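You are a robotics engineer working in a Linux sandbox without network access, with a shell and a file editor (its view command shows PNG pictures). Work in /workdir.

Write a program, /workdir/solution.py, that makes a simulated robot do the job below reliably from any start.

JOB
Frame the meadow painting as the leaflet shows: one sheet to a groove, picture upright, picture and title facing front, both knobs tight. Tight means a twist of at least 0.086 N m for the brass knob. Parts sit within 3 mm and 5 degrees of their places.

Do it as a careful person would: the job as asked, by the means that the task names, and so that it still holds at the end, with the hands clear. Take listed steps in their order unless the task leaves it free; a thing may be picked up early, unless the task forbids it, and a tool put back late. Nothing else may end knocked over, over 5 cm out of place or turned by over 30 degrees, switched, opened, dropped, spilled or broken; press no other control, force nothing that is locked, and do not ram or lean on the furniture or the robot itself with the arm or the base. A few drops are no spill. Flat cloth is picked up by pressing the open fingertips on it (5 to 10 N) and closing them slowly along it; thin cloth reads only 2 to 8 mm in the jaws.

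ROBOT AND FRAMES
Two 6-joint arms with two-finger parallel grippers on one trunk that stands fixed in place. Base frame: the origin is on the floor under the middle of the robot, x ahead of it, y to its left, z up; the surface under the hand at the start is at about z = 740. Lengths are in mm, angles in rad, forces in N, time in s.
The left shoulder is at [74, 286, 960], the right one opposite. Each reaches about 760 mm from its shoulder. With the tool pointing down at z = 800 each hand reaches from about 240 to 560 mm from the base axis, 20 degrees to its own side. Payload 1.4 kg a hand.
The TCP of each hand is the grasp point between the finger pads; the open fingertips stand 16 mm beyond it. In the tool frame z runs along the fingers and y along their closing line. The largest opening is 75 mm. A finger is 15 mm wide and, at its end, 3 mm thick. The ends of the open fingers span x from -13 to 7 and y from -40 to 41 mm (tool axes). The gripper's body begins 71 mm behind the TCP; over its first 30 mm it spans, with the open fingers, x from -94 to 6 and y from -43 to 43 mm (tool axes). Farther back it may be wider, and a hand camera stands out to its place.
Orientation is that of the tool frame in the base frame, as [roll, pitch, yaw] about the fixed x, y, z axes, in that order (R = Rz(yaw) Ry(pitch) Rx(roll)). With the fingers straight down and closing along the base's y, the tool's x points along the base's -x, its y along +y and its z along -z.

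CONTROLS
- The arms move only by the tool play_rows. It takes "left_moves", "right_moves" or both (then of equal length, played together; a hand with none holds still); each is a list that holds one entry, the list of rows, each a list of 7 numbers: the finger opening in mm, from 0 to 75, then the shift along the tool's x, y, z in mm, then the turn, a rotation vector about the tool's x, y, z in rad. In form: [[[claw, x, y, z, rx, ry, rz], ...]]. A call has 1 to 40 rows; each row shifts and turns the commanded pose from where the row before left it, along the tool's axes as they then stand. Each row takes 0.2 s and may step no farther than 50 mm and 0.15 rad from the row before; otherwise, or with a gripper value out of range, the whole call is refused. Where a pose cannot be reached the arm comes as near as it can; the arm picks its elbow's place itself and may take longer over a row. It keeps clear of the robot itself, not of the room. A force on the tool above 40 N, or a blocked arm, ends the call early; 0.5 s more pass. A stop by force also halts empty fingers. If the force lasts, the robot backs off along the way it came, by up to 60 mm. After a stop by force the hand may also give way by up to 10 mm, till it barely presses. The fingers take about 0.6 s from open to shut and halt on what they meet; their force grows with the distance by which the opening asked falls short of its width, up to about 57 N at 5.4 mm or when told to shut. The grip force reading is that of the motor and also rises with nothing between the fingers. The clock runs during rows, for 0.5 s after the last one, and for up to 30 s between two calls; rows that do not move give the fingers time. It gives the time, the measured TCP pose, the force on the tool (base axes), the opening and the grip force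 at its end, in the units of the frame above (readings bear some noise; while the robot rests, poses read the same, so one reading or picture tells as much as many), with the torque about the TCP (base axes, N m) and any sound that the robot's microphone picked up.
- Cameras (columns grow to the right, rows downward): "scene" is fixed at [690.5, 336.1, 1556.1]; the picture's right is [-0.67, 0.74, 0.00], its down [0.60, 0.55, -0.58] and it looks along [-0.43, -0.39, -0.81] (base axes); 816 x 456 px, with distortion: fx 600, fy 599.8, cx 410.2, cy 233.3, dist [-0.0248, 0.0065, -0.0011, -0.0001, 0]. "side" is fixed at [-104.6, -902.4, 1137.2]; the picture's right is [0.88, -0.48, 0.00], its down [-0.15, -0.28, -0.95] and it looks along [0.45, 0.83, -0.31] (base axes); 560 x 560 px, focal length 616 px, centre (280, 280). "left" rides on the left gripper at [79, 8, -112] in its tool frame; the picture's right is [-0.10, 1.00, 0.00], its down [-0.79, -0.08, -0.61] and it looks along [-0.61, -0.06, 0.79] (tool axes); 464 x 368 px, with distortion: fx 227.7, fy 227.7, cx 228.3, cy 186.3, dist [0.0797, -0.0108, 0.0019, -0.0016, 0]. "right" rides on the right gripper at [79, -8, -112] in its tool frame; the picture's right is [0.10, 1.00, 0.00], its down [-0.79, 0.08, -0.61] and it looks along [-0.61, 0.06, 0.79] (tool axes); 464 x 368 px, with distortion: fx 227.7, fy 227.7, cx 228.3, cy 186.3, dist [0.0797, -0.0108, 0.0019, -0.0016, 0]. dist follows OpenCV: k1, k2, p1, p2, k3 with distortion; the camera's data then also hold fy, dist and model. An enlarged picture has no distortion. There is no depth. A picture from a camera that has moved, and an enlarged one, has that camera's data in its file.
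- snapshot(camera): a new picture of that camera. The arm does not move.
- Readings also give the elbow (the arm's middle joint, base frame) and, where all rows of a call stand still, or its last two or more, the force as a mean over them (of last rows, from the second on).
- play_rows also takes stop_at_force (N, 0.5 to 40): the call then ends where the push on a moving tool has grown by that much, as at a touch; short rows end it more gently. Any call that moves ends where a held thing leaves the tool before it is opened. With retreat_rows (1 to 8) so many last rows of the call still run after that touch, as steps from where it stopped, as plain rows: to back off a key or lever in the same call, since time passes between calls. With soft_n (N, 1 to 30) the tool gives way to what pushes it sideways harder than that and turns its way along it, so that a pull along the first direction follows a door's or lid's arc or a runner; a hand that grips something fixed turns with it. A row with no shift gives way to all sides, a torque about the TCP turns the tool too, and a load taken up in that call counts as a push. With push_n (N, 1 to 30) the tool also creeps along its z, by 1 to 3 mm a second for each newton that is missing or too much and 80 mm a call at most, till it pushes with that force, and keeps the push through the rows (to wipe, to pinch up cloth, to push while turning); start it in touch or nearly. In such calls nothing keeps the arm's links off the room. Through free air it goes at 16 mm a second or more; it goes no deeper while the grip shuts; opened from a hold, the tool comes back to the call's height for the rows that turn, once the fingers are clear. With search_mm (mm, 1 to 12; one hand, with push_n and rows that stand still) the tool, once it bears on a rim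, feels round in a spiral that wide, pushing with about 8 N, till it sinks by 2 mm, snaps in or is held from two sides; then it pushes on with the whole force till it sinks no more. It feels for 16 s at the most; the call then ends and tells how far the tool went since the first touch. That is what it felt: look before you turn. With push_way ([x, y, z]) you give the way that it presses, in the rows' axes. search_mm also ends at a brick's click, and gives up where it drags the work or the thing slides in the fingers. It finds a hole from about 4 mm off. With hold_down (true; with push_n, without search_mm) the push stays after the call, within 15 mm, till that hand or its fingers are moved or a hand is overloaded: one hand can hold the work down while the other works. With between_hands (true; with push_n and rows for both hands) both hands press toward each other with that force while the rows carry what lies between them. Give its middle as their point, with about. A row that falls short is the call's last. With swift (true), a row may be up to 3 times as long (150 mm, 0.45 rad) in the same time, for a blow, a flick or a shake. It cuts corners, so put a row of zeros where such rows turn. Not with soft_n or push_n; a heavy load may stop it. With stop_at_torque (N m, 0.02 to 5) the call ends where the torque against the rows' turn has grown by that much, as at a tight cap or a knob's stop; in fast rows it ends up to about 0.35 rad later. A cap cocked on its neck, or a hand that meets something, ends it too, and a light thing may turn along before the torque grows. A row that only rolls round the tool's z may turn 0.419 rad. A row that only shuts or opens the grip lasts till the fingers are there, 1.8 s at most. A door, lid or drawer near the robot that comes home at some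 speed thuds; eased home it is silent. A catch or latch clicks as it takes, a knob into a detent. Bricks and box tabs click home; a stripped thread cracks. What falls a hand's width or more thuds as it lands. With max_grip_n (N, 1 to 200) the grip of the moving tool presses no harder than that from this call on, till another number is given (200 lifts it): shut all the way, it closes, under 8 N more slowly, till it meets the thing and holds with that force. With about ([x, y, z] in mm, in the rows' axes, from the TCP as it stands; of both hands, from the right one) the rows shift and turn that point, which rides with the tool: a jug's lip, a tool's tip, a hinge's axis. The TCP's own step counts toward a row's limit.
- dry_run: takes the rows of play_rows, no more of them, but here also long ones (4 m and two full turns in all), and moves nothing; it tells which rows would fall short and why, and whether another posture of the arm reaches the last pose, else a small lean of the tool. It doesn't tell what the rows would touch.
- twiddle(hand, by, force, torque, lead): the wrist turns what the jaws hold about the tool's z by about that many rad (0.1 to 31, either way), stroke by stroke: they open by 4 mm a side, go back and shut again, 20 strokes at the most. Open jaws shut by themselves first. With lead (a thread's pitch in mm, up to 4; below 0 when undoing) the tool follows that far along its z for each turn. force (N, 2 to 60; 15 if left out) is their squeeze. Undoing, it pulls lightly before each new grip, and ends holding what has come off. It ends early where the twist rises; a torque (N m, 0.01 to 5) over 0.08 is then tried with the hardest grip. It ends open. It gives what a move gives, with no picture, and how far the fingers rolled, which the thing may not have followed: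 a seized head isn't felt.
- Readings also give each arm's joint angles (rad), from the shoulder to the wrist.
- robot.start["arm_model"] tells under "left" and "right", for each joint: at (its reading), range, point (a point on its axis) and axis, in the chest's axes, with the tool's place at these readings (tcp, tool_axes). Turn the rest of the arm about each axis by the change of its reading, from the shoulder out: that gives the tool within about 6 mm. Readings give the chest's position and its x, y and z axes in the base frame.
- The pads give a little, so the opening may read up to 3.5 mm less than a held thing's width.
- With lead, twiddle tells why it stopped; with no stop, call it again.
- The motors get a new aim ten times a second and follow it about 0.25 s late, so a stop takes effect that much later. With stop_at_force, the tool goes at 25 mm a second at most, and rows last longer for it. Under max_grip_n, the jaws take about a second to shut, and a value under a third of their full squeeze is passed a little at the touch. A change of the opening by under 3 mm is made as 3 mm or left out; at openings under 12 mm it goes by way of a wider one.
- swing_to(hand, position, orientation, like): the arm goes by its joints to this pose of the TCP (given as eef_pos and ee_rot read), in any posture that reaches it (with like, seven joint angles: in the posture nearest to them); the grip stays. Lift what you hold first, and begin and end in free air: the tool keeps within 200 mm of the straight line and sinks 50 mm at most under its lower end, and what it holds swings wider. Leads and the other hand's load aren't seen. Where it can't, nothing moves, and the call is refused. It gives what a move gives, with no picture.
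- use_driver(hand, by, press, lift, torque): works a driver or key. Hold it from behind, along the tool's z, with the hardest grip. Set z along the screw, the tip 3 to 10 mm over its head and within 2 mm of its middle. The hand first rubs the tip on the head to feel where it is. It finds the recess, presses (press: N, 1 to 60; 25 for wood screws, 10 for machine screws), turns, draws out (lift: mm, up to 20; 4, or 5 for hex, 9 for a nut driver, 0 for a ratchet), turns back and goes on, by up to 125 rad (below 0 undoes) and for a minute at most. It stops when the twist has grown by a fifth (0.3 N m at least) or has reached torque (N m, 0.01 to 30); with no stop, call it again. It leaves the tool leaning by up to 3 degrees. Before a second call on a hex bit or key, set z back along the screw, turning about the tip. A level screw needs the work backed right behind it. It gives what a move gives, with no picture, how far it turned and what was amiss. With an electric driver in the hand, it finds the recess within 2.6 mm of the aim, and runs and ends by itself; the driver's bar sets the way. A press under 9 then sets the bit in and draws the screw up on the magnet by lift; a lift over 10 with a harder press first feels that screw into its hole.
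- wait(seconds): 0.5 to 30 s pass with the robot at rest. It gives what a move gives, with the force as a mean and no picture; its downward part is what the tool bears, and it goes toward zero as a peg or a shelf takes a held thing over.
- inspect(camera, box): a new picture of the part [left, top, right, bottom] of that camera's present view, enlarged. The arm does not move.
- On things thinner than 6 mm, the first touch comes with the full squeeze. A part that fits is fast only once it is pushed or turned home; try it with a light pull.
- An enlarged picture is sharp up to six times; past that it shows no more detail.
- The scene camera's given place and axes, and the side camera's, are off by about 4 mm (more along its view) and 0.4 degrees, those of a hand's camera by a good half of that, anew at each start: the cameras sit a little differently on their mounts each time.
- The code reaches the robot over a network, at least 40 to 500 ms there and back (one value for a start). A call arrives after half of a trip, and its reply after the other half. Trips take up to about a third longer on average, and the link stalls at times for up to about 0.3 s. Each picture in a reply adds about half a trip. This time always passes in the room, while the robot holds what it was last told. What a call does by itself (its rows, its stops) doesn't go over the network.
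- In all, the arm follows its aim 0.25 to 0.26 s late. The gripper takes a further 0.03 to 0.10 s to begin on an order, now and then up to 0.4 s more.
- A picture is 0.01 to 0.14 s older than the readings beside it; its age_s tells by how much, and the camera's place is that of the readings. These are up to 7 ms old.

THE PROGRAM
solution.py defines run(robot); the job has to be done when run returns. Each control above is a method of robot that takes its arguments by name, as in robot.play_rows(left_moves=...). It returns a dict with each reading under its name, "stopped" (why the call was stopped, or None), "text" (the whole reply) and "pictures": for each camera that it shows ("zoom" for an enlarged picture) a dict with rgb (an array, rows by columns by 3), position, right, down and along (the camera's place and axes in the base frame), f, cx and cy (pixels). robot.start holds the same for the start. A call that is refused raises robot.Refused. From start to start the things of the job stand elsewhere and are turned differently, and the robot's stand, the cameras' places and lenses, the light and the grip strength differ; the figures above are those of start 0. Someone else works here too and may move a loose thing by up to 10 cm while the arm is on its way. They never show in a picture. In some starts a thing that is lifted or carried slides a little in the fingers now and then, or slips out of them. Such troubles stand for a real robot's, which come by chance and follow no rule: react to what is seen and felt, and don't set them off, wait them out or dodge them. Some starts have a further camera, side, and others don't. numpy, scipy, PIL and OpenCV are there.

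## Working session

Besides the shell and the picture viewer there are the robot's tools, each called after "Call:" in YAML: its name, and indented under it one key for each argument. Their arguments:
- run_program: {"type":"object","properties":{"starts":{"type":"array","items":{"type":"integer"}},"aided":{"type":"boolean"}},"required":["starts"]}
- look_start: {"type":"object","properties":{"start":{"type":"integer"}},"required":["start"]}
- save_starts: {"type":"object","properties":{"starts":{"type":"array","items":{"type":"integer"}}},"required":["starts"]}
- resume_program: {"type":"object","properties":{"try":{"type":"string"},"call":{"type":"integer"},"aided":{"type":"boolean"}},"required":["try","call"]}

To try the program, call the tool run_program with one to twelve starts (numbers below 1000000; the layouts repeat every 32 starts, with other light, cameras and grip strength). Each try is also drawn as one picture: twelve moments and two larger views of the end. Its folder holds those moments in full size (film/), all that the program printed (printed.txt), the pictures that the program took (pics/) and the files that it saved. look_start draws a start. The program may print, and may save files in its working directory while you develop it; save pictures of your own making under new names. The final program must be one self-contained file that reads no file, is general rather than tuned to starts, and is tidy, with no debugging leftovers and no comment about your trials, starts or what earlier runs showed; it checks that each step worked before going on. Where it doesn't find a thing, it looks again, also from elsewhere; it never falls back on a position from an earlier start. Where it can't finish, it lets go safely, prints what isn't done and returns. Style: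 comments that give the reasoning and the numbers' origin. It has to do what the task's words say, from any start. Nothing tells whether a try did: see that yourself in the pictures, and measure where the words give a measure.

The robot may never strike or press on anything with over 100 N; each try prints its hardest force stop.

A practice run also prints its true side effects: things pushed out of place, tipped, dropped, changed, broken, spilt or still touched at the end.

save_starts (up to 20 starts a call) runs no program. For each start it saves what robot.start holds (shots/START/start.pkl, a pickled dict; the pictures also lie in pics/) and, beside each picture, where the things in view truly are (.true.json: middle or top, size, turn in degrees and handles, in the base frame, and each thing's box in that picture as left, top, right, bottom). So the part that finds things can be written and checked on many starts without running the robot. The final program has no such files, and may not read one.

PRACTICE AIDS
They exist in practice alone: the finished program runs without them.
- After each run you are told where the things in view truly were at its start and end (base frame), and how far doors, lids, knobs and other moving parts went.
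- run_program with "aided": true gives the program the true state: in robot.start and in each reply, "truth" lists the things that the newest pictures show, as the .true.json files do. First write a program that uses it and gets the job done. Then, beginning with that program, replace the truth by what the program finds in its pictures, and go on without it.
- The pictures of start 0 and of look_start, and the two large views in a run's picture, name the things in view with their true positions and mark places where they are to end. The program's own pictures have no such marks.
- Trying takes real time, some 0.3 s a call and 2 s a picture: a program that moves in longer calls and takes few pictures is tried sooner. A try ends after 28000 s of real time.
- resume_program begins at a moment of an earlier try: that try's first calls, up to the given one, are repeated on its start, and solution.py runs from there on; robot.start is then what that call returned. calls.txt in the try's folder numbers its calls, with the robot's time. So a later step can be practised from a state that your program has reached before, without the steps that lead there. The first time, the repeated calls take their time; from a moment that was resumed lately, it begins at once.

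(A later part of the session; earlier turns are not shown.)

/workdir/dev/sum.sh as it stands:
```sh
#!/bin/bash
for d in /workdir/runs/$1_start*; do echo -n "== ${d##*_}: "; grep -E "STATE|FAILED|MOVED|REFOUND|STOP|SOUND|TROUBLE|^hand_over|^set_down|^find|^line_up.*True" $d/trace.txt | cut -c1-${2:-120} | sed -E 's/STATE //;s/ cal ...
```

```bash
cd /workdir; cat dev/src/h_find.py; cat dev/src/e_grasps.py
```

```text
# ---------------------------------------------------------------------------
# Finding the things
# ---------------------------------------------------------------------------

LARGE = {"board": BOARD_Z, "foot": FOOT_Z, "rack": RACK_Z, "leaflet": TABLE_Z}
TILE = 125.0  # half the width of a patch that is searched at a time; more than anyone moves a thing
TILES = [np.array([x, y, TABLE_Z]) for y in range(-575, 576, 230) for x in (290, 520)]  # all that the hands reach


def square(middle, reach):
    return middle + reach * np.array([(x, y, 0) for x in (-1, 0, 1) for y in (-1, 0, 1)])


class Seeker(Worker):

    def __init__(self, robot):
        super().__init__(robot)
        self.refuted = {name: [] for name in SHAPES}  # where each thing was sought in vain

    def explore(self):
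        """Find the large things roughly, and by them the flaws of the arms."""
        for name, (base, pose) in STORED.items():
            self.put(name, pose, base)
        for look in range(4):
            pictures = [self.picture(camera) for camera in self.fixed]
            for name in LARGE:
                guesses = np.concatenate([self.guesses(name, middle + 60 * X, TILE) for middle in TILES])
                self.put(name, scan(pictures, self.assembly(name), guesses, 14)[0].astype(float))
            for arm in self.arms.values():
                self.park(arm)
            # The first look only serves to get the hands out of the view.
            if look and self.survey():
                return
        raise Trouble("the hands' cameras do not recognise the bench")

    def assembly(self, name):
        """A thing with all that stands on it, as one body."""
        if not self.things(name):
            return SHAPES[name]
        whole = Shape().join(SHAPES[name], np.eye(4))
        for part in self.things(name):
            whole = whole if part == "clear pane" else whole.join(SHAPES[part], self.poses[part])
        return whole

    def berths(self, name):
        """The places that are made for a part, each as holder and pose."""
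        found = [("foot", SEATS[name])] + [STORED.get(name) or SLOTS[name]]
        found += [(holder, pose @ FLIP) for holder, pose in found if name not in SHEETS + KNOBS]
        return [(holder, pose) for holder, pose in found if holder in self.holder]

    def guesses(self, name, middle, reach, leaning=False):
        """Poses in which a thing may lie within reach of that place, 14 mm apart for a large one and else 5 mm."""
        if name in LARGE:
            # These stand upright and face the robot, more or less.
            step, lying_poses, turns = 14, shift(z=LARGE[name] - TABLE_Z)[None], np.arange(-42, 43, 6)
        else:
            step, lying_poses, turns = 5, (leanings if leaning else rests)(SHAPES[name]), np.arange(0, 360, 10)
        offsets = np.arange(-reach, reach + 1, step)
        spots = np.array([(middle[0] + x, middle[1] + y, TABLE_Z) for x in offsets for y in offsets])
        for base in [base for base in ("board", "foot", "rack") if base in self.holder and name not in LARGE and not leaning]:
            spots[SHAPES[base].gap(carry(inv(self.pose(base)), spots + 5 * Z)) < 0, 2] = LARGE[base]
        poses = np.tile((frame(rot(turns[:, None] * DEG * Z))[:, None] @ lying_poses).astype(np.float32), (len(spots), 1, 1, 1, 1))
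        poses[..., :3, 3] += spots[:, None, None]
        berths = [] if name in LARGE else [self.pose(holder) @ pose for holder, pose in self.berths(name)]
        near = [pose for pose in berths if np.abs(pose[:2, 3] - middle[:2]).max() < reach + 20]
        return np.r_[poses.reshape(-1, 4, 4), np.reshape(near, (-1, 4, 4)).astype(np.float32)]

    def overview(self):
        """Clear the fixed cameras' view, and set their poses right by the large things."""
        for arm in self.arms.values():
            self.park(arm)
        names = [name for base in LARGE if base in self.holder for name in self.family(base)]
        views = []
        for camera in self.fixed:
            picture = self.picture(camera)
            fit = Fit({**self.all_poses(), camera: np.eye(4)}, {camera: spread(8, 0.5)}, [self.view(camera, picture, names)])
            self.lenses[camera].pose = rigid(picture.pose @ fit.solve()[camera])
            views.append(self.view(camera, picture, ["slab"], [self.lenses[camera].pose]))
        # All places count from the arms' joints, and these sit up to 15 mm off on their slab.
        self.poses["slab"] = Fit({**self.all_poses(), "slab": np.eye(4)}, {"slab": lying(8, 0.3)}, views).solve()["slab"]

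    def free_watch(self, points, anew=False):
        """Take the nearer free hand to where its camera shows most of the points; that hand, or None.

        With `anew`, a view that differs from the present one is preferred.
        """
        target, poses = points.mean(axis=0), self.all_poses()

        def cost(lens):
            sight, old = (unit(target - each.pose[:3, 3]) for each in (lens, self.lens(arm.hand)))
            hidden = ~lens.shows(carry(inv(lens.pose), points) * (1.1, 1.1, 1))
            for shape, chain in self.view(arm.hand, lens, [], [lens.pose]).screens:
                to_body = inv(place(poses, chain))
                hidden |= shape.hides(carry(to_body, points), carry(to_body, lens.pose[:3, 3]))
            # Steep views show no heights, flat ones no holes.
            return 4 * hidden.mean() + 2 * abs(sight[2] + 0.7) - anew * min(2 * np.linalg.norm(sight - old), 1)

        for arm in sorted(self.arms.values(), key=lambda arm: np.linalg.norm(arm.points[0] - target)):
            if not self.things(arm.hand) and (self.watch(arm, target, cost)
                                              or self.park(self.other(arm)) and self.watch(arm, target, cost)):
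                return arm.hand
        return None

    def suspects(self, name, middle, by_hand):
        """Likeness and pose of the best matches in one patch, as the fixed cameras show it or a hand's camera."""
        shape, patch = self.assembly(name), square(middle, TILE)
        cameras = [self.free_watch(patch)] if by_hand else self.fixed
        pictures = [self.picture(camera, square(middle, TILE + np.ptp(shape.corners, axis=0).max() / 2)) for camera in cameras
                    if camera and self.lens(camera).shows(carry(inv(self.lens(camera).pose), patch)).any()]
        for picture in pictures:
            self.explain(picture)
        found = scan(pictures, shape, self.guesses(name, middle, TILE), 14 if name in LARGE else 5, 6) if pictures else []
        # Among the many edges of the floor or a hand anything fits somehow, but no better than it does beside.
        beside = frame(np.tile(np.eye(3), (9, 1, 1)), square(np.zeros(3), 22))
        values = [np.mean([likeness(picture, shape, beside @ pose, 1) for picture in pictures], axis=0) for pose in found]
        return [(value[4] - np.median(value), pose) for value, pose in zip(values, found) if self.room_for(name, pose)]

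    def explain(self, picture):
        """Strike out the edges of the things that are not sought, and all that is printed on them."""
        names = [name for name in self.known() if not self.lost & set(self.chain(name))]
        view = View(picture, [picture.pose], {name: (SHAPES[name], self.chain(name)) for name in names})
        if names:
            view.trace(self.poses, 2)
            picture.explained[tuple(picture.pixels(view.seen).round().astype(int).T[::-1])] = 1
        for name in {*SHEETS, "leaflet"} & {*names}:
            corners = carry(inv(picture.pose) @ self.pose(name), SHAPES[name].corners)
            if corners[:, 2].min() > 30:
                cv2.fillConvexPoly(picture.explained, cv2.convexHull(picture.pixels(corners).astype(np.int32)), 1)
        picture.explained = cv2.dilate(picture.explained, np.ones((5, 5)))

    def room_for(self, name, pose):
        """Whether a thing at that pose would be outside of all others, but for its tenon and its very surface."""
        beads = BEADS[name][BEADS[name][:, 2] >= 0] if name in SEATS else BEADS[name]
        core = carry(pose, 0.7 * beads + 0.3 * beads.mean(axis=0))
        gaps = [SHAPES[thing].gap(carry(inv(self.pose(thing)), core)) for thing in self.known() if name not in self.chain(thing)]
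        return np.mean(np.min(gaps, axis=0) < -0.5) < 0.2

    def confirm(self, name, pose):
        """Look closely at a suspect from two sides. If it is there, it is put on the bench in the pose that fits best."""
        shape, views = self.assembly(name), []
        focus = carry(pose, shape.corners)
        middle = focus.mean(axis=0)
        self.put(name, pose.astype(float))
        for anew in (False, True):
            hand = self.free_watch(focus[::len(focus) // 24 + 1], anew)
            if hand is None:
                return False
            picture = self.picture(hand, np.r_[focus + 20, focus - 20])
            views.append(self.view(hand, picture, self.family(name), [picture.pose, f"picture {len(views)}"]))
        pictures = [view.picture for view in views]
        if name in LARGE:
            rivals = scan(pictures, shape, self.guesses(name, pose[:3, 3], 20), 14, 3)
        else:
            rivals = [rival for leaning in (False, True) for rival in scan(pictures, shape, self.guesses(name, middle, 20, leaning), 4)]
        # Which way round a part lies shows only in its small edges, so both ways are tried in full.
        rivals += [shift(*middle) @ FLIP @ shift(*-middle) @ rival for rival in rivals[:name == "title block"]]
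        fits = []
        for rival in [pose, *rivals]:
            self.put(name, rival)
            fit = self.attempt(views, {name: lying(4, 2) if name in LARGE else spread(3, 5)}).solve(name)
            fits += [fit] * bool(fit.sees(*fit.bodies) and self.room_for(name, fit[name]))
        self.put(name, max(fits, key=Fit.score)[name] if fits else pose)
        if fits:
            self.lost.remove(name)
            self.berth(name)
        return bool(fits)

    def berth(self, name):
        """Count a part to the thing in whose slot or on whose spot it was found. In the frame it may be wedged aslant."""
        for holder, berth in [] if name in LARGE else self.berths(name):
            far, angle = apart(self.pose(holder) @ berth, self.pose(name))
            leeway = 3 if holder == "foot" and name in PRESSES else 1
            if far < 6 * leeway and (angle < 7 * leeway or name in KNOBS):
                self.put(name, inv(self.pose(holder)) @ self.pose(name), holder)

    def locate(self, name):
        """Make sure of a thing's pose. If it is not where it was, seek it nearby and then everywhere."""
        self.lost.add(name)
        nearby = [np.array([*self.pose(name)[:2, 3], TABLE_Z])] if name in self.holder else []
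        if nearby and self.confirm(name, self.pose(name)):
            return
        for by_hand, middles in itertools.product((False, True), (nearby, TILES)):
            if middles and not by_hand:
                self.overview()
            found = [(value, pose, carry(pose, SHAPES[name].corners).mean(axis=0))
                     for middle in middles for value, pose in self.suspects(name, middle, by_hand)]
            for _ in range(4):
                if found:
                    # A place that was looked at in vain gives way to others, but it may be tried again later.
                    _, pose, spot = max(found, key=lambda suspect: suspect[0] - 0.05 * sum(
                        np.linalg.norm(suspect[2] - old) < 30 for old in self.refuted[name]))
                    if self.confirm(name, pose):
                        return
                    self.refuted[name].append(spot)
                    found = [suspect for suspect in found if np.linalg.norm(suspect[2] - spot) > 30]
        raise Trouble(f"the {name} is nowhere to be seen")


# ---------------------------------------------------------------------------
# How each part may be held, and where it belongs
# ---------------------------------------------------------------------------

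class Grasps:
    """Poses of the tool in a part's frame, with the width between the pads and a cost for being awkward."""

    def __init__(self, tools=(), widths=(), costs=(), fits=()):
        self.tools, self.widths = np.reshape(tools, (-1, 4, 4)), np.reshape(widths, -1)
        self.costs, self.fits = np.reshape(costs, -1), np.reshape(fits, -1).astype(bool)

    def __getitem__(self, pick):
        return Grasps(self.tools[pick], self.widths[pick], self.costs[pick], self.fits[pick])

    def add(self, spots, closing, width, tilts, toward=-Z, cost=0.0, fits=True):
        """The fingertips reach as far as the spots. Flat pads let the tool tilt only about their closing line.

        `fits` tells whether the part can be put in its place from such a hold, or only be carried.
        """
        for spot, sign, tilt in itertools.product(np.array(spots, float), (1, -1), tilts):
            along = rot(closing * tilt * DEG) @ toward
            axes = np.c_[np.cross(sign * closing, along), sign * closing, along]
            pad, tips = axes @ (-2, 0, 9), np.array([(-6, 0, 16), (6, 0, 16)]) @ axes.T
            tool = frame(axes, spot - pad + toward * (pad @ toward - (tips @ toward).max()))
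            self.tools, self.widths = np.r_[self.tools, [tool]], np.r_[self.widths, width]
            self.costs = np.r_[self.costs, cost + abs(tilt) / 60 + np.linalg.norm(spot[:2]) / 100]
            self.fits = np.r_[self.fits, fits]
        return self


TILTS = range(-60, 61, 10)
SHEET_HOLD = 14.0  # so deep the fingers reach over a sheet's upper edge


def post_grasps():
    grasps = Grasps()
    for closing, width, across in ((X, 32, Y), (Y, 20, X)):
        grasps.add([(0, 3, POST_HEIGHT - 26)], closing, width, TILTS, cost=0.3 * closing[1])
        for side, z in itertools.product((-1, 1), (50, 70, 90, 110, 130)):
            grasps.add([(0, 3, z) + 9 * side * across], closing, width, range(-45, 46, 15), side * across, cost=1.0)
    return grasps


def rail_grasps():
    grasps = Grasps().add([(0, y, 7) for y in (-25, 0, 25)], X, 32, range(-40, 41, 10))
    for side in (-1, 1):
        # For a rail on its side: from that side, at an end, where the tenon is not in the way.
        grasps.add([(3 * side, y, 10) for y in (-43, 43)], Z, 20, range(-45, 46, 15), -side * X, fits=False)
        # Askew, by two edges, for a rail that lies out of an upright hand's reach.
        askew = rot(side * 15 * DEG * Y)
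        grasps.add([(0, y, 6) for y in (-25, 25)], askew @ X, 34.5, range(-40, 41, 20), askew @ -Z, cost=2, fits=False)
    return grasps.add([(0, y, 16) for y in (-43, 43)], X, 32, range(-45, 46, 15), Z, fits=False)


def top_grasps():
    grasps = Grasps().add([(0, y, 4) for y in (-45, -22, 0, 22, 45)], X, 32, TILTS)
    for toward, closing, width, depth in ((X, Z, 20, 6), (-X, Z, 20, 6), (Z, X, 32, 6)):
        grasps.add([(0, y, 10) + depth * toward for y in (-45, 45)], closing, width, range(-45, 46, 15), toward, fits=False)
    return grasps


def title_grasps():
    # By its ends; tilted away from the plate's side, the hand would stand in the frame.
    grasps = Grasps().add([(0, 0, 2.5)], Y, 68, range(-70, -34, 5))
    grasps.add([(1, 0, 1)], Y, 68, range(-30, 61, 15), fits=False)
    # Lying on its back, or on its plate.
    grasps.add([(-3, 0, 2.5)], Y, 68, range(-70, -44, 5), cost=0.5).add([(5, 0, 6.5)], Y, 68, range(-60, 61, 15), X, fits=False)
    grasps.add([(-2, 0, 6.5)], Y, 68, range(-60, 61, 15), rot(120 * DEG * Y) @ -Z, fits=False)
    # Across, where there is no room at its ends. Only the strip below the plate is parallel to the back.
    grasps.add([(0, y, -3) for y in (-22, 0, 22)], X, 16, range(-60, 61, 15), cost=2, fits=False)
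    return grasps.add([(5.5, y, 4) for y in (-12, 12)], Z, 24, range(-60, 61, 15), X, cost=2, fits=False)


def knob_grasps():
    grasps = Grasps()
    for angle in range(0, 180, 20):
        grasps.add([(0, 0, 2)], rot(Z * angle * DEG) @ X, 18, [-90, -70, *range(-40, 41, 10), 70, 90])
    return grasps


GRASPS = {
    # One finger goes into a mortise, the other round the foot's end.
    "foot": Grasps().add([(FRAME_X, side * 82.7, -6) for side in (-1, 1)], Y, 24.6, range(-40, 41, 10)),
    "bottom rail": rail_grasps(), "top rail": top_grasps(), "title block": title_grasps(),
    **dict.fromkeys(POSTS, post_grasps()), **dict.fromkeys(KNOBS, knob_grasps()),
    **dict.fromkeys(SHEETS, Grasps().add([(0, y, SHEET_HEIGHT - SHEET_HOLD) for y in (-42, -22, 0, 22, 42)], X, 2,
                                         range(-80, 81, 10)))}

# Holds for the other hand to keep a part by: the lower end of a tall one, and the middle of the title block.
RELAYS = {**dict.fromkeys(POSTS, Grasps().add([(0, 3, 12)], X, 32, range(-60, 61, 30), Z, fits=False)),
          **dict.fromkeys(SHEETS, Grasps().add([(0, 0, SHEET_HOLD + 6)], X, 2, range(-60, 61, 30), Z, fits=False)),
          "title block": Grasps().add([(0, 0, -3)], X, 16, range(-30, 31, 15), fits=False)}
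STROKE_HOLDS = [Grasps().add([(0, 0, 2)], X, 18, [tilt])[0] for tilt in sorted(range(-40, 41, 10), key=abs)]
SMALL = KNOBS + ["title block"]  # too small to be handed over to a grasp that fits them
TALL = POSTS + SHEETS  # they do not stand by themselves
BOARD_SPOTS = [(-62, 80, 0), (-50, 20, 0), (0, 30, 0), (-20, -40, 0)]  # on the board, clear of its slots

FLIP = turn(Z, 180)
TOP_Z = POST_HEIGHT + TOP_HEIGHT
# Each part's place in the foot's frame. The first upright and the first knob go to the right.
SEATS = {POSTS[0]: shift(FRAME_X, -POST_Y), POSTS[1]: shift(FRAME_X, POST_Y) @ FLIP, "bottom rail": shift(FRAME_X),
         **{name: shift(FRAME_X + (1.5 - k) * GROOVE_PITCH, 0, RAIL_FLOOR) for k, name in enumerate(SHEETS)},
         "top rail": shift(FRAME_X, 0, POST_HEIGHT),
         KNOBS[0]: shift(FRAME_X, -POST_Y, TOP_Z), KNOBS[1]: shift(FRAME_X, POST_Y, TOP_Z), "title block": shift(-29)}
# How far a part slides into its seat: the length of the tenon, the groove or the stud.
DEPTHS = {**dict.fromkeys(POSTS, POST_TENON), **dict.fromkeys(SHEETS, POST_HEIGHT - RAIL_FLOOR), "bottom rail": RAIL_TENON,
          "top rail": STUD_HEIGHT, **dict.fromkeys(KNOBS, STUD_HEIGHT - TOP_HEIGHT), "title block": TITLE_TENON}

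# The hand does not fit between the uprights, so it leans to the front with the bottom rail, which rolls over
# its front edge into the slot when it is let go.
RAIL_ROLL = 38.0

# The points that have to meet an opening, in the part's frame.
SPOTS = {**dict.fromkeys(POSTS, [(0, 0, -POST_TENON)]), **dict.fromkeys(KNOBS, [(0, 0, 0)]),
         **dict.fromkeys(SHEETS, [(0, y, 0) for y in span(0, SHEET_WIDTH)]), "title block": [(0, 0, -TITLE_TENON)],
         "top rail": [(0, -POST_Y, 0), (0, POST_Y, 0)], "bottom rail": [(0, y, 0) for y in span(0, RAIL_LENGTH)]}
# Where shut fingertips press home the parts that are let go early. Behind its middle, the press also rights the rail.
PRESSES = {"bottom rail": Grasps().add([(5, y, RAIL_FLOOR) for y in (-5, 5)], Y, 0, range(-60, -29, 5)),
           **dict.fromkeys(SHEETS, Grasps().add([(0, y, SHEET_HEIGHT) for y in (-20, 0, 20)], X, 0, TILTS)
                           .add([(0, 0, SHEET_HEIGHT)], Y, 0, range(-30, 31, 10)))}


def ways(name):
    """Each way into a part's seat, as poses in the foot's frame: from where it waits to where the hand lets go."""
    seat = SEATS[name]
    above = shift(z=DEPTHS[name] + 12) @ seat
    if name in SHEETS:
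        # The studs leave a sheet only 5 mm a side, so it waits in front of them. The fingers are thicker than the
        # gap to the next sheet, so they let go early, and the groove guides the sheet the rest of the way.
        return [np.array([shift(-30) @ above, above, shift(z=80) @ seat, shift(z=SHEET_HOLD + 2.5) @ seat])]
    if name in KNOBS:
        return [np.array([above, shift(z=THREAD) @ seat]) @ turn(Z, angle) for angle in range(0, 360, 40)]
    found = np.array([above, blend(above, seat, 0.5), seat])
    if name == "bottom rail":
        rolled = seat @ shift(-18.6, 0, 0.5) @ turn(Y, -RAIL_ROLL) @ shift(16)
        found = np.array([shift(-42, 0, 45) @ rolled, shift(z=45) @ rolled, rolled])
    return [found, found @ FLIP] if name.endswith("rail") else [found]


def stands(name):
    """The poses in which a part may be set down at the origin: upright, unless it is tall, or on its back."""
    poses = [turn(X, 90) if name in POSTS else np.eye(4)] + [turn(Y, 90)] * (name in POSTS or name in SLOTS)
    return [shift(z=max(-carry(pose, SHAPES[name].corners)[:, 2].min(), 0)) @ pose for pose in poses]


def open_width(name, width):
    """The opening on the way to and from a part: 3 mm a side in the foot's mortise, else up to 7.

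    A sheet may lean either way in the rack, by 5 mm at its top.
    """
    return np.minimum(width + (7 if name == "foot" else 30 if name in SHEETS else 14), 75)
```

```bash
cd /workdir; sed -n 138,280p dev/src/i_job.py; ls -la solution.py; tail -5 solution.py | cut -c1-150
```

```text
        for camera in (arm.hand, observer.hand, *self.fixed):
            told = promise(camera, self.lens(camera))
            if np.einsum("sii->s", told).max() > 3:  # a fifth of what a good view tells
                shoot(camera)
                known = known + told
        for _ in range(3):
            # Two good views that are 40 degrees apart leave 0.8 mm.
            if vagueness(known) > (0.55 if self.failures else 0.8) and self.watch(
                    observer, spots.mean(axis=0), lambda lens: 4 * vagueness(known + promise(observer.hand, lens)),
                    limit=4 * 0.85 * vagueness(known)):
                shoot(observer.hand)
            elif fit:
                break
            if not views:
                raise Trouble(f"no camera can see the {name}")
            fit = self.match(views, {**doubts, arm.hand: HAND_DOUBT})
            known = sum(view.insight(fit.poses(), name, spots, found=True) for view in views)
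        self.believe(fit)

    def tools(self, name, poses, side=0):
        """The tool's poses at which the held part has these poses in the frame of its site."""
        return self.site(name, side) @ np.array(poses) @ inv(self.poses[name])

    def steer(self, arm, name, *poses, side=0, stride=2):
        self.glide(arm, *self.tools(name, poses, side), stride=stride)

    def aim_at(self, arm, name, start, pose, point, side=0, check=None):
        """Come from the start and bring that point of the part to where it is at this pose, as the cameras see it."""
        onward, miss = unit(pose[:3, 3] - start[:3, 3]), np.inf
        for _ in range(4):
            first, last = self.tools(name, [start, pose], side)
            self.settle(arm, last, 0.7, carry(self.poses[name], point), [first])
            if np.linalg.norm(miss) < 2:  # so small a correction needs no new look
                return
            self.measure(arm, name)
            if check:
                check()
            miss = carry(inv(self.site(name, side)) @ self.pose(name), point) - carry(pose, point)
            if np.linalg.norm(np.cross(miss, onward)) < 0.8 and abs(miss @ onward) < 1.5:
                return

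    def lag(self, arm, onward):
        """How far the hand stays short of where it was sent, along a direction in the foot's frame."""
        return (arm.pose(arm.goal) - arm.pose())[:3, 3] @ self.pose("foot")[:3, :3] @ onward

    def above(self, name):
        """Height of a part over its seat."""
        return (inv(self.pose("foot")) @ self.pose(name))[2, 3] - SEATS[name][2, 3]

    def wiggle(self, arm, name, pose, radius):
        """Bear down with 3 N on a part that is stuck at this pose, and work it round in a circle."""
        # A command that simply lay deeper would push the part aside by more than half as much as down.
        strain = arm.strain(carry(self.poses[name], np.mean(SPOTS[name], axis=0)), -3 * Z)
        circle = [shift(*rot(k * Z) @ X * radius) @ pose for k in range(7)]
        self.glide(arm, *self.tools(name, [pose, *circle, pose]), stride=2, strain=strain)

    def insert(self, arm, name, way):
        """Lower a part with tenons or holes into its seat. Their tapers catch it from 1.7 mm off."""
        depth, seat = DEPTHS[name], shift(z=SEATS[name][2, 3] - way[-1][2, 3]) @ way[-1]

        def make_sure(engaged):
            # A part that is in after all would lift the frame, so it takes a look to say that it is not.
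            if self.above(name) > depth - engaged:
                self.measure(arm, name)
            if self.above(name) > depth - engaged:
                raise Trouble(f"the {name} did not go in")

        self.aim_at(arm, name, shift(z=depth + 10) @ seat, shift(z=depth + 3) @ seat, np.mean(SPOTS[name], axis=0))
        self.steer(arm, name, shift(z=depth - 4.5) @ seat)
        for radius in (2.5, 5):
            if self.above(name) > depth - 2.5:
                self.wiggle(arm, name, shift(z=depth - 1.5) @ seat, radius)
        make_sure(1.7)
        if name not in KNOBS:
            self.steer(arm, name, shift(z=-2) @ seat, stride=2.5)
            if self.above(name) > 1:
                self.wiggle(arm, name, shift(z=-1) @ seat, 2)
            make_sure(4.5)  # from there on it cannot topple
        self.steer(arm, name, shift(z=-1) @ way[-1])

    def thread(self, arm, name, mouth, gate, width):
        """Get a part in between the uprights, where it has 1 mm of room a side at most.

        Tipped by 5 degrees, it goes in by one corner; that pushes its upright aside to make room for the other. At
        the pose `mouth` the part's leading edge lies along the y of the `gate`, and it goes on against the gate's z.
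        """
        def tipped(side, out, height, degrees=5):
            corner = side * width / 2
            return gate @ shift(0, corner + side * out, height) @ turn(X, -degrees * side) @ shift(0, -corner) @ inv(gate) @ mouth

        def corner(side):
            return carry(inv(mouth) @ gate, (0, side * width / 2, 0))

        def advance(pose, side):
            self.steer(arm, name, pose, side=side)
            if self.lag(arm, -gate[:3, 2]) > 3.8:  # friction alone makes up to 2 mm
                raise Trouble(f"a corner of the {name} met an upright")

        def check(side, depth):
            post = POSTS[side > 0]
            across, _, height = carry(inv(self.pose(post) @ inv(SEATS[post]) @ gate) @ self.pose(name), corner(side))
            if height > -depth or name in SHEETS and abs(across) > GROOVE_PITCH / 2:
                raise Trouble(f"a corner of the {name} missed its way")

        side = max((-1, 1), key=lambda side: arm.room(arm.solve(self.tools(name, [tipped(side, -2.5, 4)])))[0])
        self.steer(arm, name, tipped(side, 0, 12, 0), stride=10)
        self.aim_at(arm, name, tipped(side, -2.5, 11), tipped(side, -2.5, 4), corner(side), side)
        advance(tipped(side, -2.5, -4.5), side)
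        self.aim_at(arm, name, tipped(side, 1.5, -3), tipped(side, 1.5, -6), corner(-side), -side, lambda: check(side, 2.5))
        advance(tipped(side, 1.5, -14.5), -side)
        self.steer(arm, name, tipped(side, 1, -20, 1))
        self.measure(arm, name)
        check(side, 10)
        check(-side, 10)

    def fit_sheet(self, arm, name, way):
        mouth = shift(z=DEPTHS[name]) @ SEATS[name]
        self.thread(arm, name, mouth, mouth, SHEET_WIDTH)
        tips = carry(self.tools(name, way[-1]), [(-6, 0, 16), (6, 0, 16)])[:, 2].min()
        # However the sheet sits in the fingers, their tips stop just above the sheets that are in.
        end = shift(z=FOOT_Z + RAIL_FLOOR + SHEET_HEIGHT + 3.5 - tips) @ way[-1]
        self.steer(arm, name, shift(z=-30) @ mouth, end, stride=7)

    def fit_rail(self, arm, name, way):
        corners = carry(way[1], SHAPES[name].corners)
        lead = corners[corners[:, 0].argmax()]
        gate = shift(FRAME_X - 16, 0, lead[2]) @ turn(Y, -90)
        self.thread(arm, name, shift(FRAME_X - 16 - lead[0]) @ way[1], gate, RAIL_LENGTH)
        self.steer(arm, name, way[1], shift(z=12) @ way[-1], stride=3)
        self.aim_at(arm, name, shift(z=12) @ way[-1], shift(z=5) @ way[-1], (0, 0, -RAIL_TENON))
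        self.steer(arm, name, shift(z=-1) @ way[-1])
        self.set_claw(arm, open_width(name, 32))
        # The front finger follows the rail up to where its front face belongs, which pushes the tenon into the slot.
        tool = inv(self.pose("foot")) @ arm.pose()
        tip = min(carry(tool, [(0, side * arm.opening / 2, 16) for side in (-1, 1)]), key=lambda tip: tip[0])
        self.glide(arm, *(self.pose("foot") @ shift(x, 0, 7 - tip[2]) @ tool for x in (2, FRAME_X - 14 - tip[0])), stride=1.5)

    def fit_part(self, arm, name):
        way = ways(name)[self.fitting(arm, name, self.hold(name))[:, 0].argmax()]
        tools = self.tools(name, way)
        tools = np.r_[tools, tools[-1:] @ AWAY]
        self.make_way(arm, tools)
-rw-r--r-- 1 agent agent 146913 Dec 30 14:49 solution.py
def dev_resume(W):
    for name in SEATS:
        if W.holder[name]!='foot' or name in KNOBS and W.poses[name][2,3]>TOP_Z+1: W.persist(W.bring,name)
    for a in W.arms.values(): W.finish(a)
    print(W.undone())
```

Call:
run_program:
  starts: [0,3,8,5,6,9]
  aided: true

```text
start 0: the program ran to its end; ended at 2040 s after 1019 calls; force stops 0; side effects: none; picture: runs/040_start0/film.png
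truly, at the start (base frame, mm): frame foot middle [380.0, -136.0, 751.0], turned -88.0 degrees; frame upright middle [427.0, -351.0, 845.0], turned -91.0 degrees; frame upright middle [425.0, -421.0, 845.0], turned -91.0 degrees; bottom rail middle [492.0, -307.0, 755.0], turned 71.0 degrees; top rail middle [304.0, -481.0, 771.0], turned -91.0 degrees; title block middle [203.0, -118.0, 752.0], turned -130.0 degrees; clear pane middle [322.0, 197.0, 823.0], turned -87.0 degrees; window mount middle [325.0, 57.0, 823.0], turned -87.0 degrees; meadow painting middle [424.0, 202.0, 823.0], turned -87.0 degrees; backing board middle [431.0, 62.0, 823.0], turned -87.0 degrees; brass knob middle [303.0, -331.0, 772.0], turned -91.0 degrees; brass knob middle [302.0, -376.0, 772.0], turned -91.0 degrees; sheet rack middle [374.0, 130.0, 755.0], turned -87.0 degrees; frame parts board middle [363.0, -437.0, 750.0], turned -91.0 degrees; frame leaflet middle [635.0, -140.0, 873.0], turned -90.0 degrees
truly, at the end (base frame, mm): frame foot middle [447.0, -129.0, 751.0], turned -89.0 degrees; frame upright middle [462.0, -189.0, 847.0], turned -89.0 degrees; frame upright middle [460.0, -68.0, 847.0], turned 90.0 degrees; bottom rail middle [461.0, -128.0, 767.0], turned 91.0 degrees; top rail middle [461.0, -128.0, 929.0], turned -88.0 degrees; title block middle [417.0, -129.0, 766.0], turned -90.0 degrees; clear pane middle [452.0, -129.0, 850.0], turned -89.0 degrees; window mount middle [458.0, -129.0, 850.0], turned -89.0 degrees; meadow painting middle [464.0, -129.0, 850.0], turned -89.0 degrees; backing board middle [471.0, -128.0, 850.0], turned -89.0 degrees; brass knob middle [462.0, -192.0, 950.0], turned -20.0 degrees; brass knob middle [460.0, -65.0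, 950.0], turned -24.0 degrees; frame parts board middle [363.0, -437.0, 750.0], turned -91.0 degrees; sheet rack middle [373.0, 129.0, 755.0], turned -87.0 degrees

start 3: the program ran to its end; ended at 1976 s after 994 calls; force stops 0; side effects: none; picture: runs/040_start3/film.png
truly, at the start (base frame, mm): frame foot middle [512.0, -26.0, 751.0], turned -82.0 degrees; frame upright middle [534.0, -208.0, 845.0], turned -93.0 degrees; frame upright middle [530.0, -278.0, 845.0], turned -93.0 degrees; bottom rail middle [584.0, -392.0, 760.0], turned -55.0 degrees; top rail middle [407.0, -335.0, 771.0], turned -93.0 degrees; title block middle [305.0, -262.0, 752.0], turned 10.0 degrees; clear pane middle [419.0, 316.0, 823.0], turned -88.0 degrees; window mount middle [421.0, 176.0, 823.0], turned -88.0 degrees; meadow painting middle [522.0, 320.0, 823.0], turned -88.0 degrees; backing board middle [527.0, 180.0, 823.0], turned -88.0 degrees; brass knob middle [411.0, -185.0, 772.0], turned -93.0 degrees; brass knob middle [409.0, -230.0, 772.0], turned -93.0 degrees; sheet rack middle [471.0, 248.0, 755.0], turned -88.0 degrees; frame parts board middle [468.0, -293.0, 750.0], turned -93.0 degrees
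truly, at the end (base frame, mm): frame foot middle [429.0, -20.0, 751.0], turned -89.0 degrees; frame upright middle [444.0, -81.0, 847.0], turned -90.0 degrees; frame upright middle [442.0, 41.0, 846.0], turned 90.0 degrees; bottom rail middle [443.0, -20.0, 767.0], turned 91.0 degrees; top rail middle [443.0, -20.0, 929.0], turned 91.0 degrees; title block middle [399.0, -21.0, 766.0], turned -89.0 degrees; clear pane middle [434.0, -21.0, 850.0], turned -89.0 degrees; window mount middle [440.0, -21.0, 850.0], turned -89.0 degrees; meadow painting middle [446.0, -21.0, 850.0], turned -89.0 degrees; backing board middle [452.0, -21.0, 850.0], turned -89.0 degrees; brass knob middle [444.0, -84.0, 950.0], turned -99.0 degrees; brass knob middle [442.0, 44.0, 950.0], turned 132.0 degrees; frame parts board middle [468.0, -293.0, 750.0], turned -93.0 degrees; sheet rack middle [470.0, 248.0, 755.0], turned -88.0 degrees

start 8: the program ran to its end; ended at 1813 s after 964 calls; force stops 0; side effects: none; picture: runs/040_start8/film.png
truly, at the start (base frame, mm): frame foot middle [442.0, 3.0, 751.0], turned -101.0 degrees; frame upright middle [477.0, -182.0, 845.0], turned -90.0 degrees; frame upright middle [477.0, -252.0, 845.0], turned -90.0 degrees; bottom rail middle [553.0, -301.0, 755.0], turned -71.0 degrees; top rail middle [357.0, -315.0, 771.0], turned -90.0 degrees; title block middle [270.0, -220.0, 752.0], turned -23.0 degrees; clear pane middle [380.0, 339.0, 823.0], turned -88.0 degrees; window mount middle [381.0, 199.0, 823.0], turned -88.0 degrees; meadow painting middle [482.0, 343.0, 823.0], turned -88.0 degrees; backing board middle [488.0, 203.0, 823.0], turned -88.0 degrees; brass knob middle [353.0, -165.0, 772.0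], turned -90.0 degrees; brass knob middle [353.0, -210.0, 772.0], turned -90.0 degrees; sheet rack middle [432.0, 271.0, 755.0], turned -88.0 degrees; frame parts board middle [415.0, -270.0, 750.0], turned -90.0 degrees; frame leaflet middle [675.0, -11.0, 873.0], turned -90.0 degrees
truly, at the end (base frame, mm): frame foot middle [443.0, 3.0, 751.0], turned -102.0 degrees; frame upright middle [444.0, -60.0, 846.0], turned -103.0 degrees; frame upright middle [469.0, 60.0, 846.0], turned 77.0 degrees; bottom rail middle [457.0, 0.0, 767.0], turned 78.0 degrees; top rail middle [456.0, 1.0, 929.0], turned 78.0 degrees; title block middle [414.0, 9.0, 766.0], turned -102.0 degrees; clear pane middle [447.0, 2.0, 850.0], turned -102.0 degrees; window mount middle [454.0, 0.0, 850.0], turned -102.0 degrees; meadow painting middle [459.0, -1.0, 850.0], turned -102.0 degrees; backing board middle [466.0, -3.0, 850.0], turned -102.0 degrees; brass knob middle [443.0, -62.0, 950.0], turned -129.0 degrees; brass knob middle [470.0, 63.0, 950.0], turned -75.0 degrees; frame parts board middle [415.0, -270.0, 750.0], turned -90.0 degrees; sheet rack middle [428.0, 271.0, 755.0], turned -88.0 degrees

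start 5: the program ran to its end; ended at 2050 s after 920 calls; force stops 0; side effects: none; picture: runs/040_start5/film.png
truly, at the start (base frame, mm): frame foot middle [504.0, 16.0, 751.0], turned -102.0 degrees; frame upright middle [547.0, -206.0, 845.0], turned -100.0 degrees; frame upright middle [535.0, -275.0, 845.0], turned -100.0 degrees; bottom rail middle [364.0, -113.0, 755.0], turned 173.0 degrees; top rail middle [406.0, -317.0, 771.0], turned -100.0 degrees; title block middle [343.0, -44.0, 752.0], turned -10.0 degrees; clear pane middle [422.0, 351.0, 823.0], turned -93.0 degrees; window mount middle [411.0, 212.0, 823.0], turned -93.0 degrees; meadow painting middle [524.0, 346.0, 823.0], turned -93.0 degrees; backing board middle [517.0, 206.0, 823.0], turned -93.0 degrees; brass knob middle [428.0, -168.0, 772.0], turned -100.0 degrees; brass knob middle [420.0, -213.0, 772.0], turned -100.0 degrees; frame parts board middle [471.0, -282.0, 750.0], turned -100.0 degrees; sheet rack middle [467.0, 279.0, 755.0], turned -93.0 degrees
truly, at the end (base frame, mm): frame foot middle [448.0, 24.0, 751.0], turned -90.0 degrees; frame upright middle [462.0, -37.0, 847.0], turned -91.0 degrees; frame upright middle [461.0, 85.0, 847.0], turned 89.0 degrees; bottom rail middle [462.0, 24.0, 767.0], turned -90.0 degrees; top rail middle [461.0, 24.0, 929.0], turned -90.0 degrees; title block middle [418.0, 24.0, 766.0], turned -90.0 degrees; clear pane middle [453.0, 24.0, 850.0], turned -89.0 degrees; window mount middle [459.0, 24.0, 850.0], turned -89.0 degrees; meadow painting middle [465.0, 24.0, 850.0], turned -89.0 degrees; backing board middle [471.0, 24.0, 850.0], turned -89.0 degrees; brass knob middle [462.0, -39.0, 950.0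], turned 178.0 degrees; brass knob middle [461.0, 88.0, 950.0], turned -100.0 degrees; sheet rack middle [467.0, 279.0, 755.0], turned -93.0 degrees; frame parts board middle [471.0, -282.0, 750.0], turned -100.0 degrees

start 6: the program ran to its end; ended at 1869 s after 881 calls; force stops 0; side effects: none; picture: runs/040_start6/film.png
truly, at the start (base frame, mm): frame foot middle [414.0, -136.0, 751.0], turned -109.0 degrees; frame upright middle [440.0, -307.0, 845.0], turned -81.0 degrees; frame upright middle [451.0, -377.0, 845.0], turned -81.0 degrees; bottom rail middle [228.0, -351.0, 755.0], turned 79.0 degrees; top rail middle [343.0, -458.0, 771.0], turned -81.0 degrees; title block middle [227.0, -240.0, 752.0], turned 134.0 degrees; clear pane middle [296.0, 203.0, 823.0], turned -86.0 degrees; window mount middle [302.0, 63.0, 823.0], turned -86.0 degrees; meadow painting middle [398.0, 210.0, 823.0], turned -86.0 degrees; backing board middle [407.0, 70.0, 823.0], turned -86.0 degrees; brass knob middle [315.0, -310.0, 772.0], turned -81.0 degrees; brass knob middle [322.0, -355.0, 772.0], turned -81.0 degrees; sheet rack middle [349.0, 136.0, 755.0], turned -86.0 degrees; frame parts board middle [393.0, -404.0, 750.0], turned -81.0 degrees; frame leaflet middle [642.0, -148.0, 873.0], turned -92.0 degrees
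truly, at the end (base frame, mm): frame foot middle [431.0, -119.0, 751.0], turned -91.0 degrees; frame upright middle [444.0, -180.0, 846.0], turned -92.0 degrees; frame upright middle [446.0, -58.0, 846.0], turned 88.0 degrees; bottom rail middle [445.0, -119.0, 767.0], turned -91.0 degrees; top rail middle [445.0, -119.0, 929.0], turned -91.0 degrees; title block middle [402.0, -118.0, 766.0], turned -91.0 degrees; clear pane middle [436.0, -119.0, 850.0], turned -91.0 degrees; window mount middle [443.0, -120.0, 850.0], turned -91.0 degrees; meadow painting middle [449.0, -120.0, 850.0], turned -91.0 degrees; backing board middle [455.0, -120.0, 850.0], turned -91.0 degrees; brass knob middle [444.0, -183.0, 950.0], turned 17.0 degrees; brass knob middle [447.0, -55.0, 950.0], turned -37.0 degrees; frame parts board middle [393.0, -404.0, 750.0], turned -81.0 degrees; sheet rack middle [348.0, 136.0, 755.0], turned -86.0 degrees

start 9: the program ran to its end; ended at 1919 s after 958 calls; force stops 0; side effects: none; picture: runs/040_start9/film.png
truly, at the start (base frame, mm): frame foot middle [495.0, 17.0, 751.0], turned -99.0 degrees; frame upright middle [555.0, -163.0, 845.0], turned -97.0 degrees; frame upright middle [546.0, -232.0, 845.0], turned -97.0 degrees; bottom rail middle [336.0, -229.0, 755.0], turned -100.0 degrees; top rail middle [419.0, -280.0, 771.0], turned -97.0 degrees; title block middle [305.0, 39.0, 752.0], turned -160.0 degrees; clear pane middle [423.0, 385.0, 823.0], turned -100.0 degrees; window mount middle [395.0, 248.0, 823.0], turned -100.0 degrees; meadow painting middle [523.0, 368.0, 823.0], turned -100.0 degrees; backing board middle [499.0, 230.0, 823.0], turned -100.0 degrees; brass knob middle [434.0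, -130.0, 772.0], turned -97.0 degrees; brass knob middle [428.0, -175.0, 772.0], turned -97.0 degrees; frame parts board middle [482.0, -242.0, 750.0], turned -97.0 degrees; sheet rack middle [459.0, 308.0, 755.0], turned -100.0 degrees
truly, at the end (base frame, mm): frame foot middle [435.0, 24.0, 751.0], turned -90.0 degrees; frame upright middle [449.0, -37.0, 847.0], turned -91.0 degrees; frame upright middle [449.0, 85.0, 847.0], turned 89.0 degrees; bottom rail middle [449.0, 24.0, 767.0], turned -90.0 degrees; top rail middle [449.0, 24.0, 929.0], turned -89.0 degrees; title block middle [405.0, 24.0, 766.0], turned -91.0 degrees; clear pane middle [440.0, 24.0, 850.0], turned -89.0 degrees; window mount middle [446.0, 24.0, 850.0], turned -89.0 degrees; meadow painting middle [452.0, 24.0, 850.0], turned -89.0 degrees; backing board middle [458.0, 24.0, 850.0], turned -89.0 degrees; brass knob middle [449.0, -40.0, 950.0], turned 178.0 degrees; brass knob middle [449.0, 87.0, 950.0], turned -102.0 degrees; sheet rack middle [459.0, 308.0, 755.0], turned -100.0 degrees; frame parts board middle [482.0, -242.0, 750.0], turned -97.0 degrees
```

```bash
cd /workdir; dev/sum.sh 040 150; for s in 0 3 8 5 6 9; do tail -2 runs/040_start$s/trace.txt; done
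```

```text
== start0:   MOVED frame foot [446.0 -128.0 752.0] -89.00 1 c179;first upright 183 cpu113;second upright 211 cpu117;TROUBLE Trouble: the second upright is not where it should be. c226;second upright 228 cpu145;TROUBLE Trouble: the second upright is not where it should be. c237;second upright 239 cpu154;bottom rail 283 cpu188;backing board 345 cpu203;HO;meadow painting 400 cpu213;window mount 444 cpu223;clear pane 495 cpu234;top rail 540 cpu244;first knob 572 cpu251;second knob 708 cpu260;title block 964 cpu277;SD;
== start3:   MOVED frame foot [429.0 -20 751.0] -89.00 0 c139;first upright 143 cpu91;second upright 175 cpu96;HO;bottom rail 222 cpu102;SD;backing board 299 cpu182;meadow painting 334 cpu186;HO;HO;window mount 407 cpu200;HO;TROUBLE Trouble: a corner of the window mount met an upright. c451;window mount 453 cpu209;clear pane 510 cpu224;top rail 555 cpu239;first knob 588 cpu264;second knob 773 cpu274;title block 940 cpu280;SD;
== start5:   MOVED frame foot [449.0 24.0 751.0] -90.00 0 c183;first upright 187 cpu117;second upright 216 cpu122;HO;bottom rail 257 cpu129;backing board 337 cpu147;HO;meadow painting 386 cpu158;HO;HO;window mount 451 cpu172;clear pane 493 cpu180;top rail 537 cpu191;first knob 571 cpu198;second knob 725 cpu207;title block 885 cpu220;
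== start6:   MOVED frame foot [431.0 -118.0 752.0] -91.00 1 c132;first upright 136 cpu92;second upright 168 cpu95;bottom rail 199 cpu98;backing board 258 cpu110;HO;meadow painting 324 cpu122;window mount 371 cpu130;clear pane 424 cpu140;top rail 472 cpu151;first knob 507 cpu162;second knob 645 cpu171;title block 832 cpu186;
== start8: first upright 124 cpu81;second upright 155 cpu85;HO;bottom rail 196 cpu92;backing board 262 cpu109;HO;meadow painting 321 cpu120;HO;window mount 376 cpu129;  MOVED sheet rack [428.0 271.0 755.0] -88.00 0 c386;clear pane 439 cpu144;top rail 495 cpu158;first knob 528 cpu163;second knob 705 cpu173;title block 876 cpu182;TROUBLE Trouble: the title block did not go in. c906;title block 908 cpu190;TROUBLE Trouble: the title block did not go in. c935;title block 937 cpu208;
== start9:   MOVED frame foot [434.0 24.0 751.0] -89.00 0 c133;first upright 137 cpu92;second upright 168 cpu96;HO;bottom rail 205 cpu101;backing board 280 cpu115;HO;meadow painting 338 cpu125;HO;HO;TROUBLE Trouble: something is in the way of the left hand. c394;meadow painting 396 cpu134;window mount 438 cpu171;clear pane 493 cpu179;HO;top rail 553 cpu192;TROUBLE Trouble: the top rail is not where it should be. c556;top rail 572 cpu201;first knob 618 cpu216;second knob 777 cpu226;title block 924 cpu235;
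PRINT The painting is framed. c1019
END c1019 cpu290
PRINT The painting is framed. c994
END c994 cpu292
PRINT The painting is framed. c964
END c964 cpu221
PRINT The painting is framed. c920
END c920 cpu225
PRINT The painting is framed. c881
END c881 cpu211
PRINT The painting is framed. c958
END c958 cpu244
```

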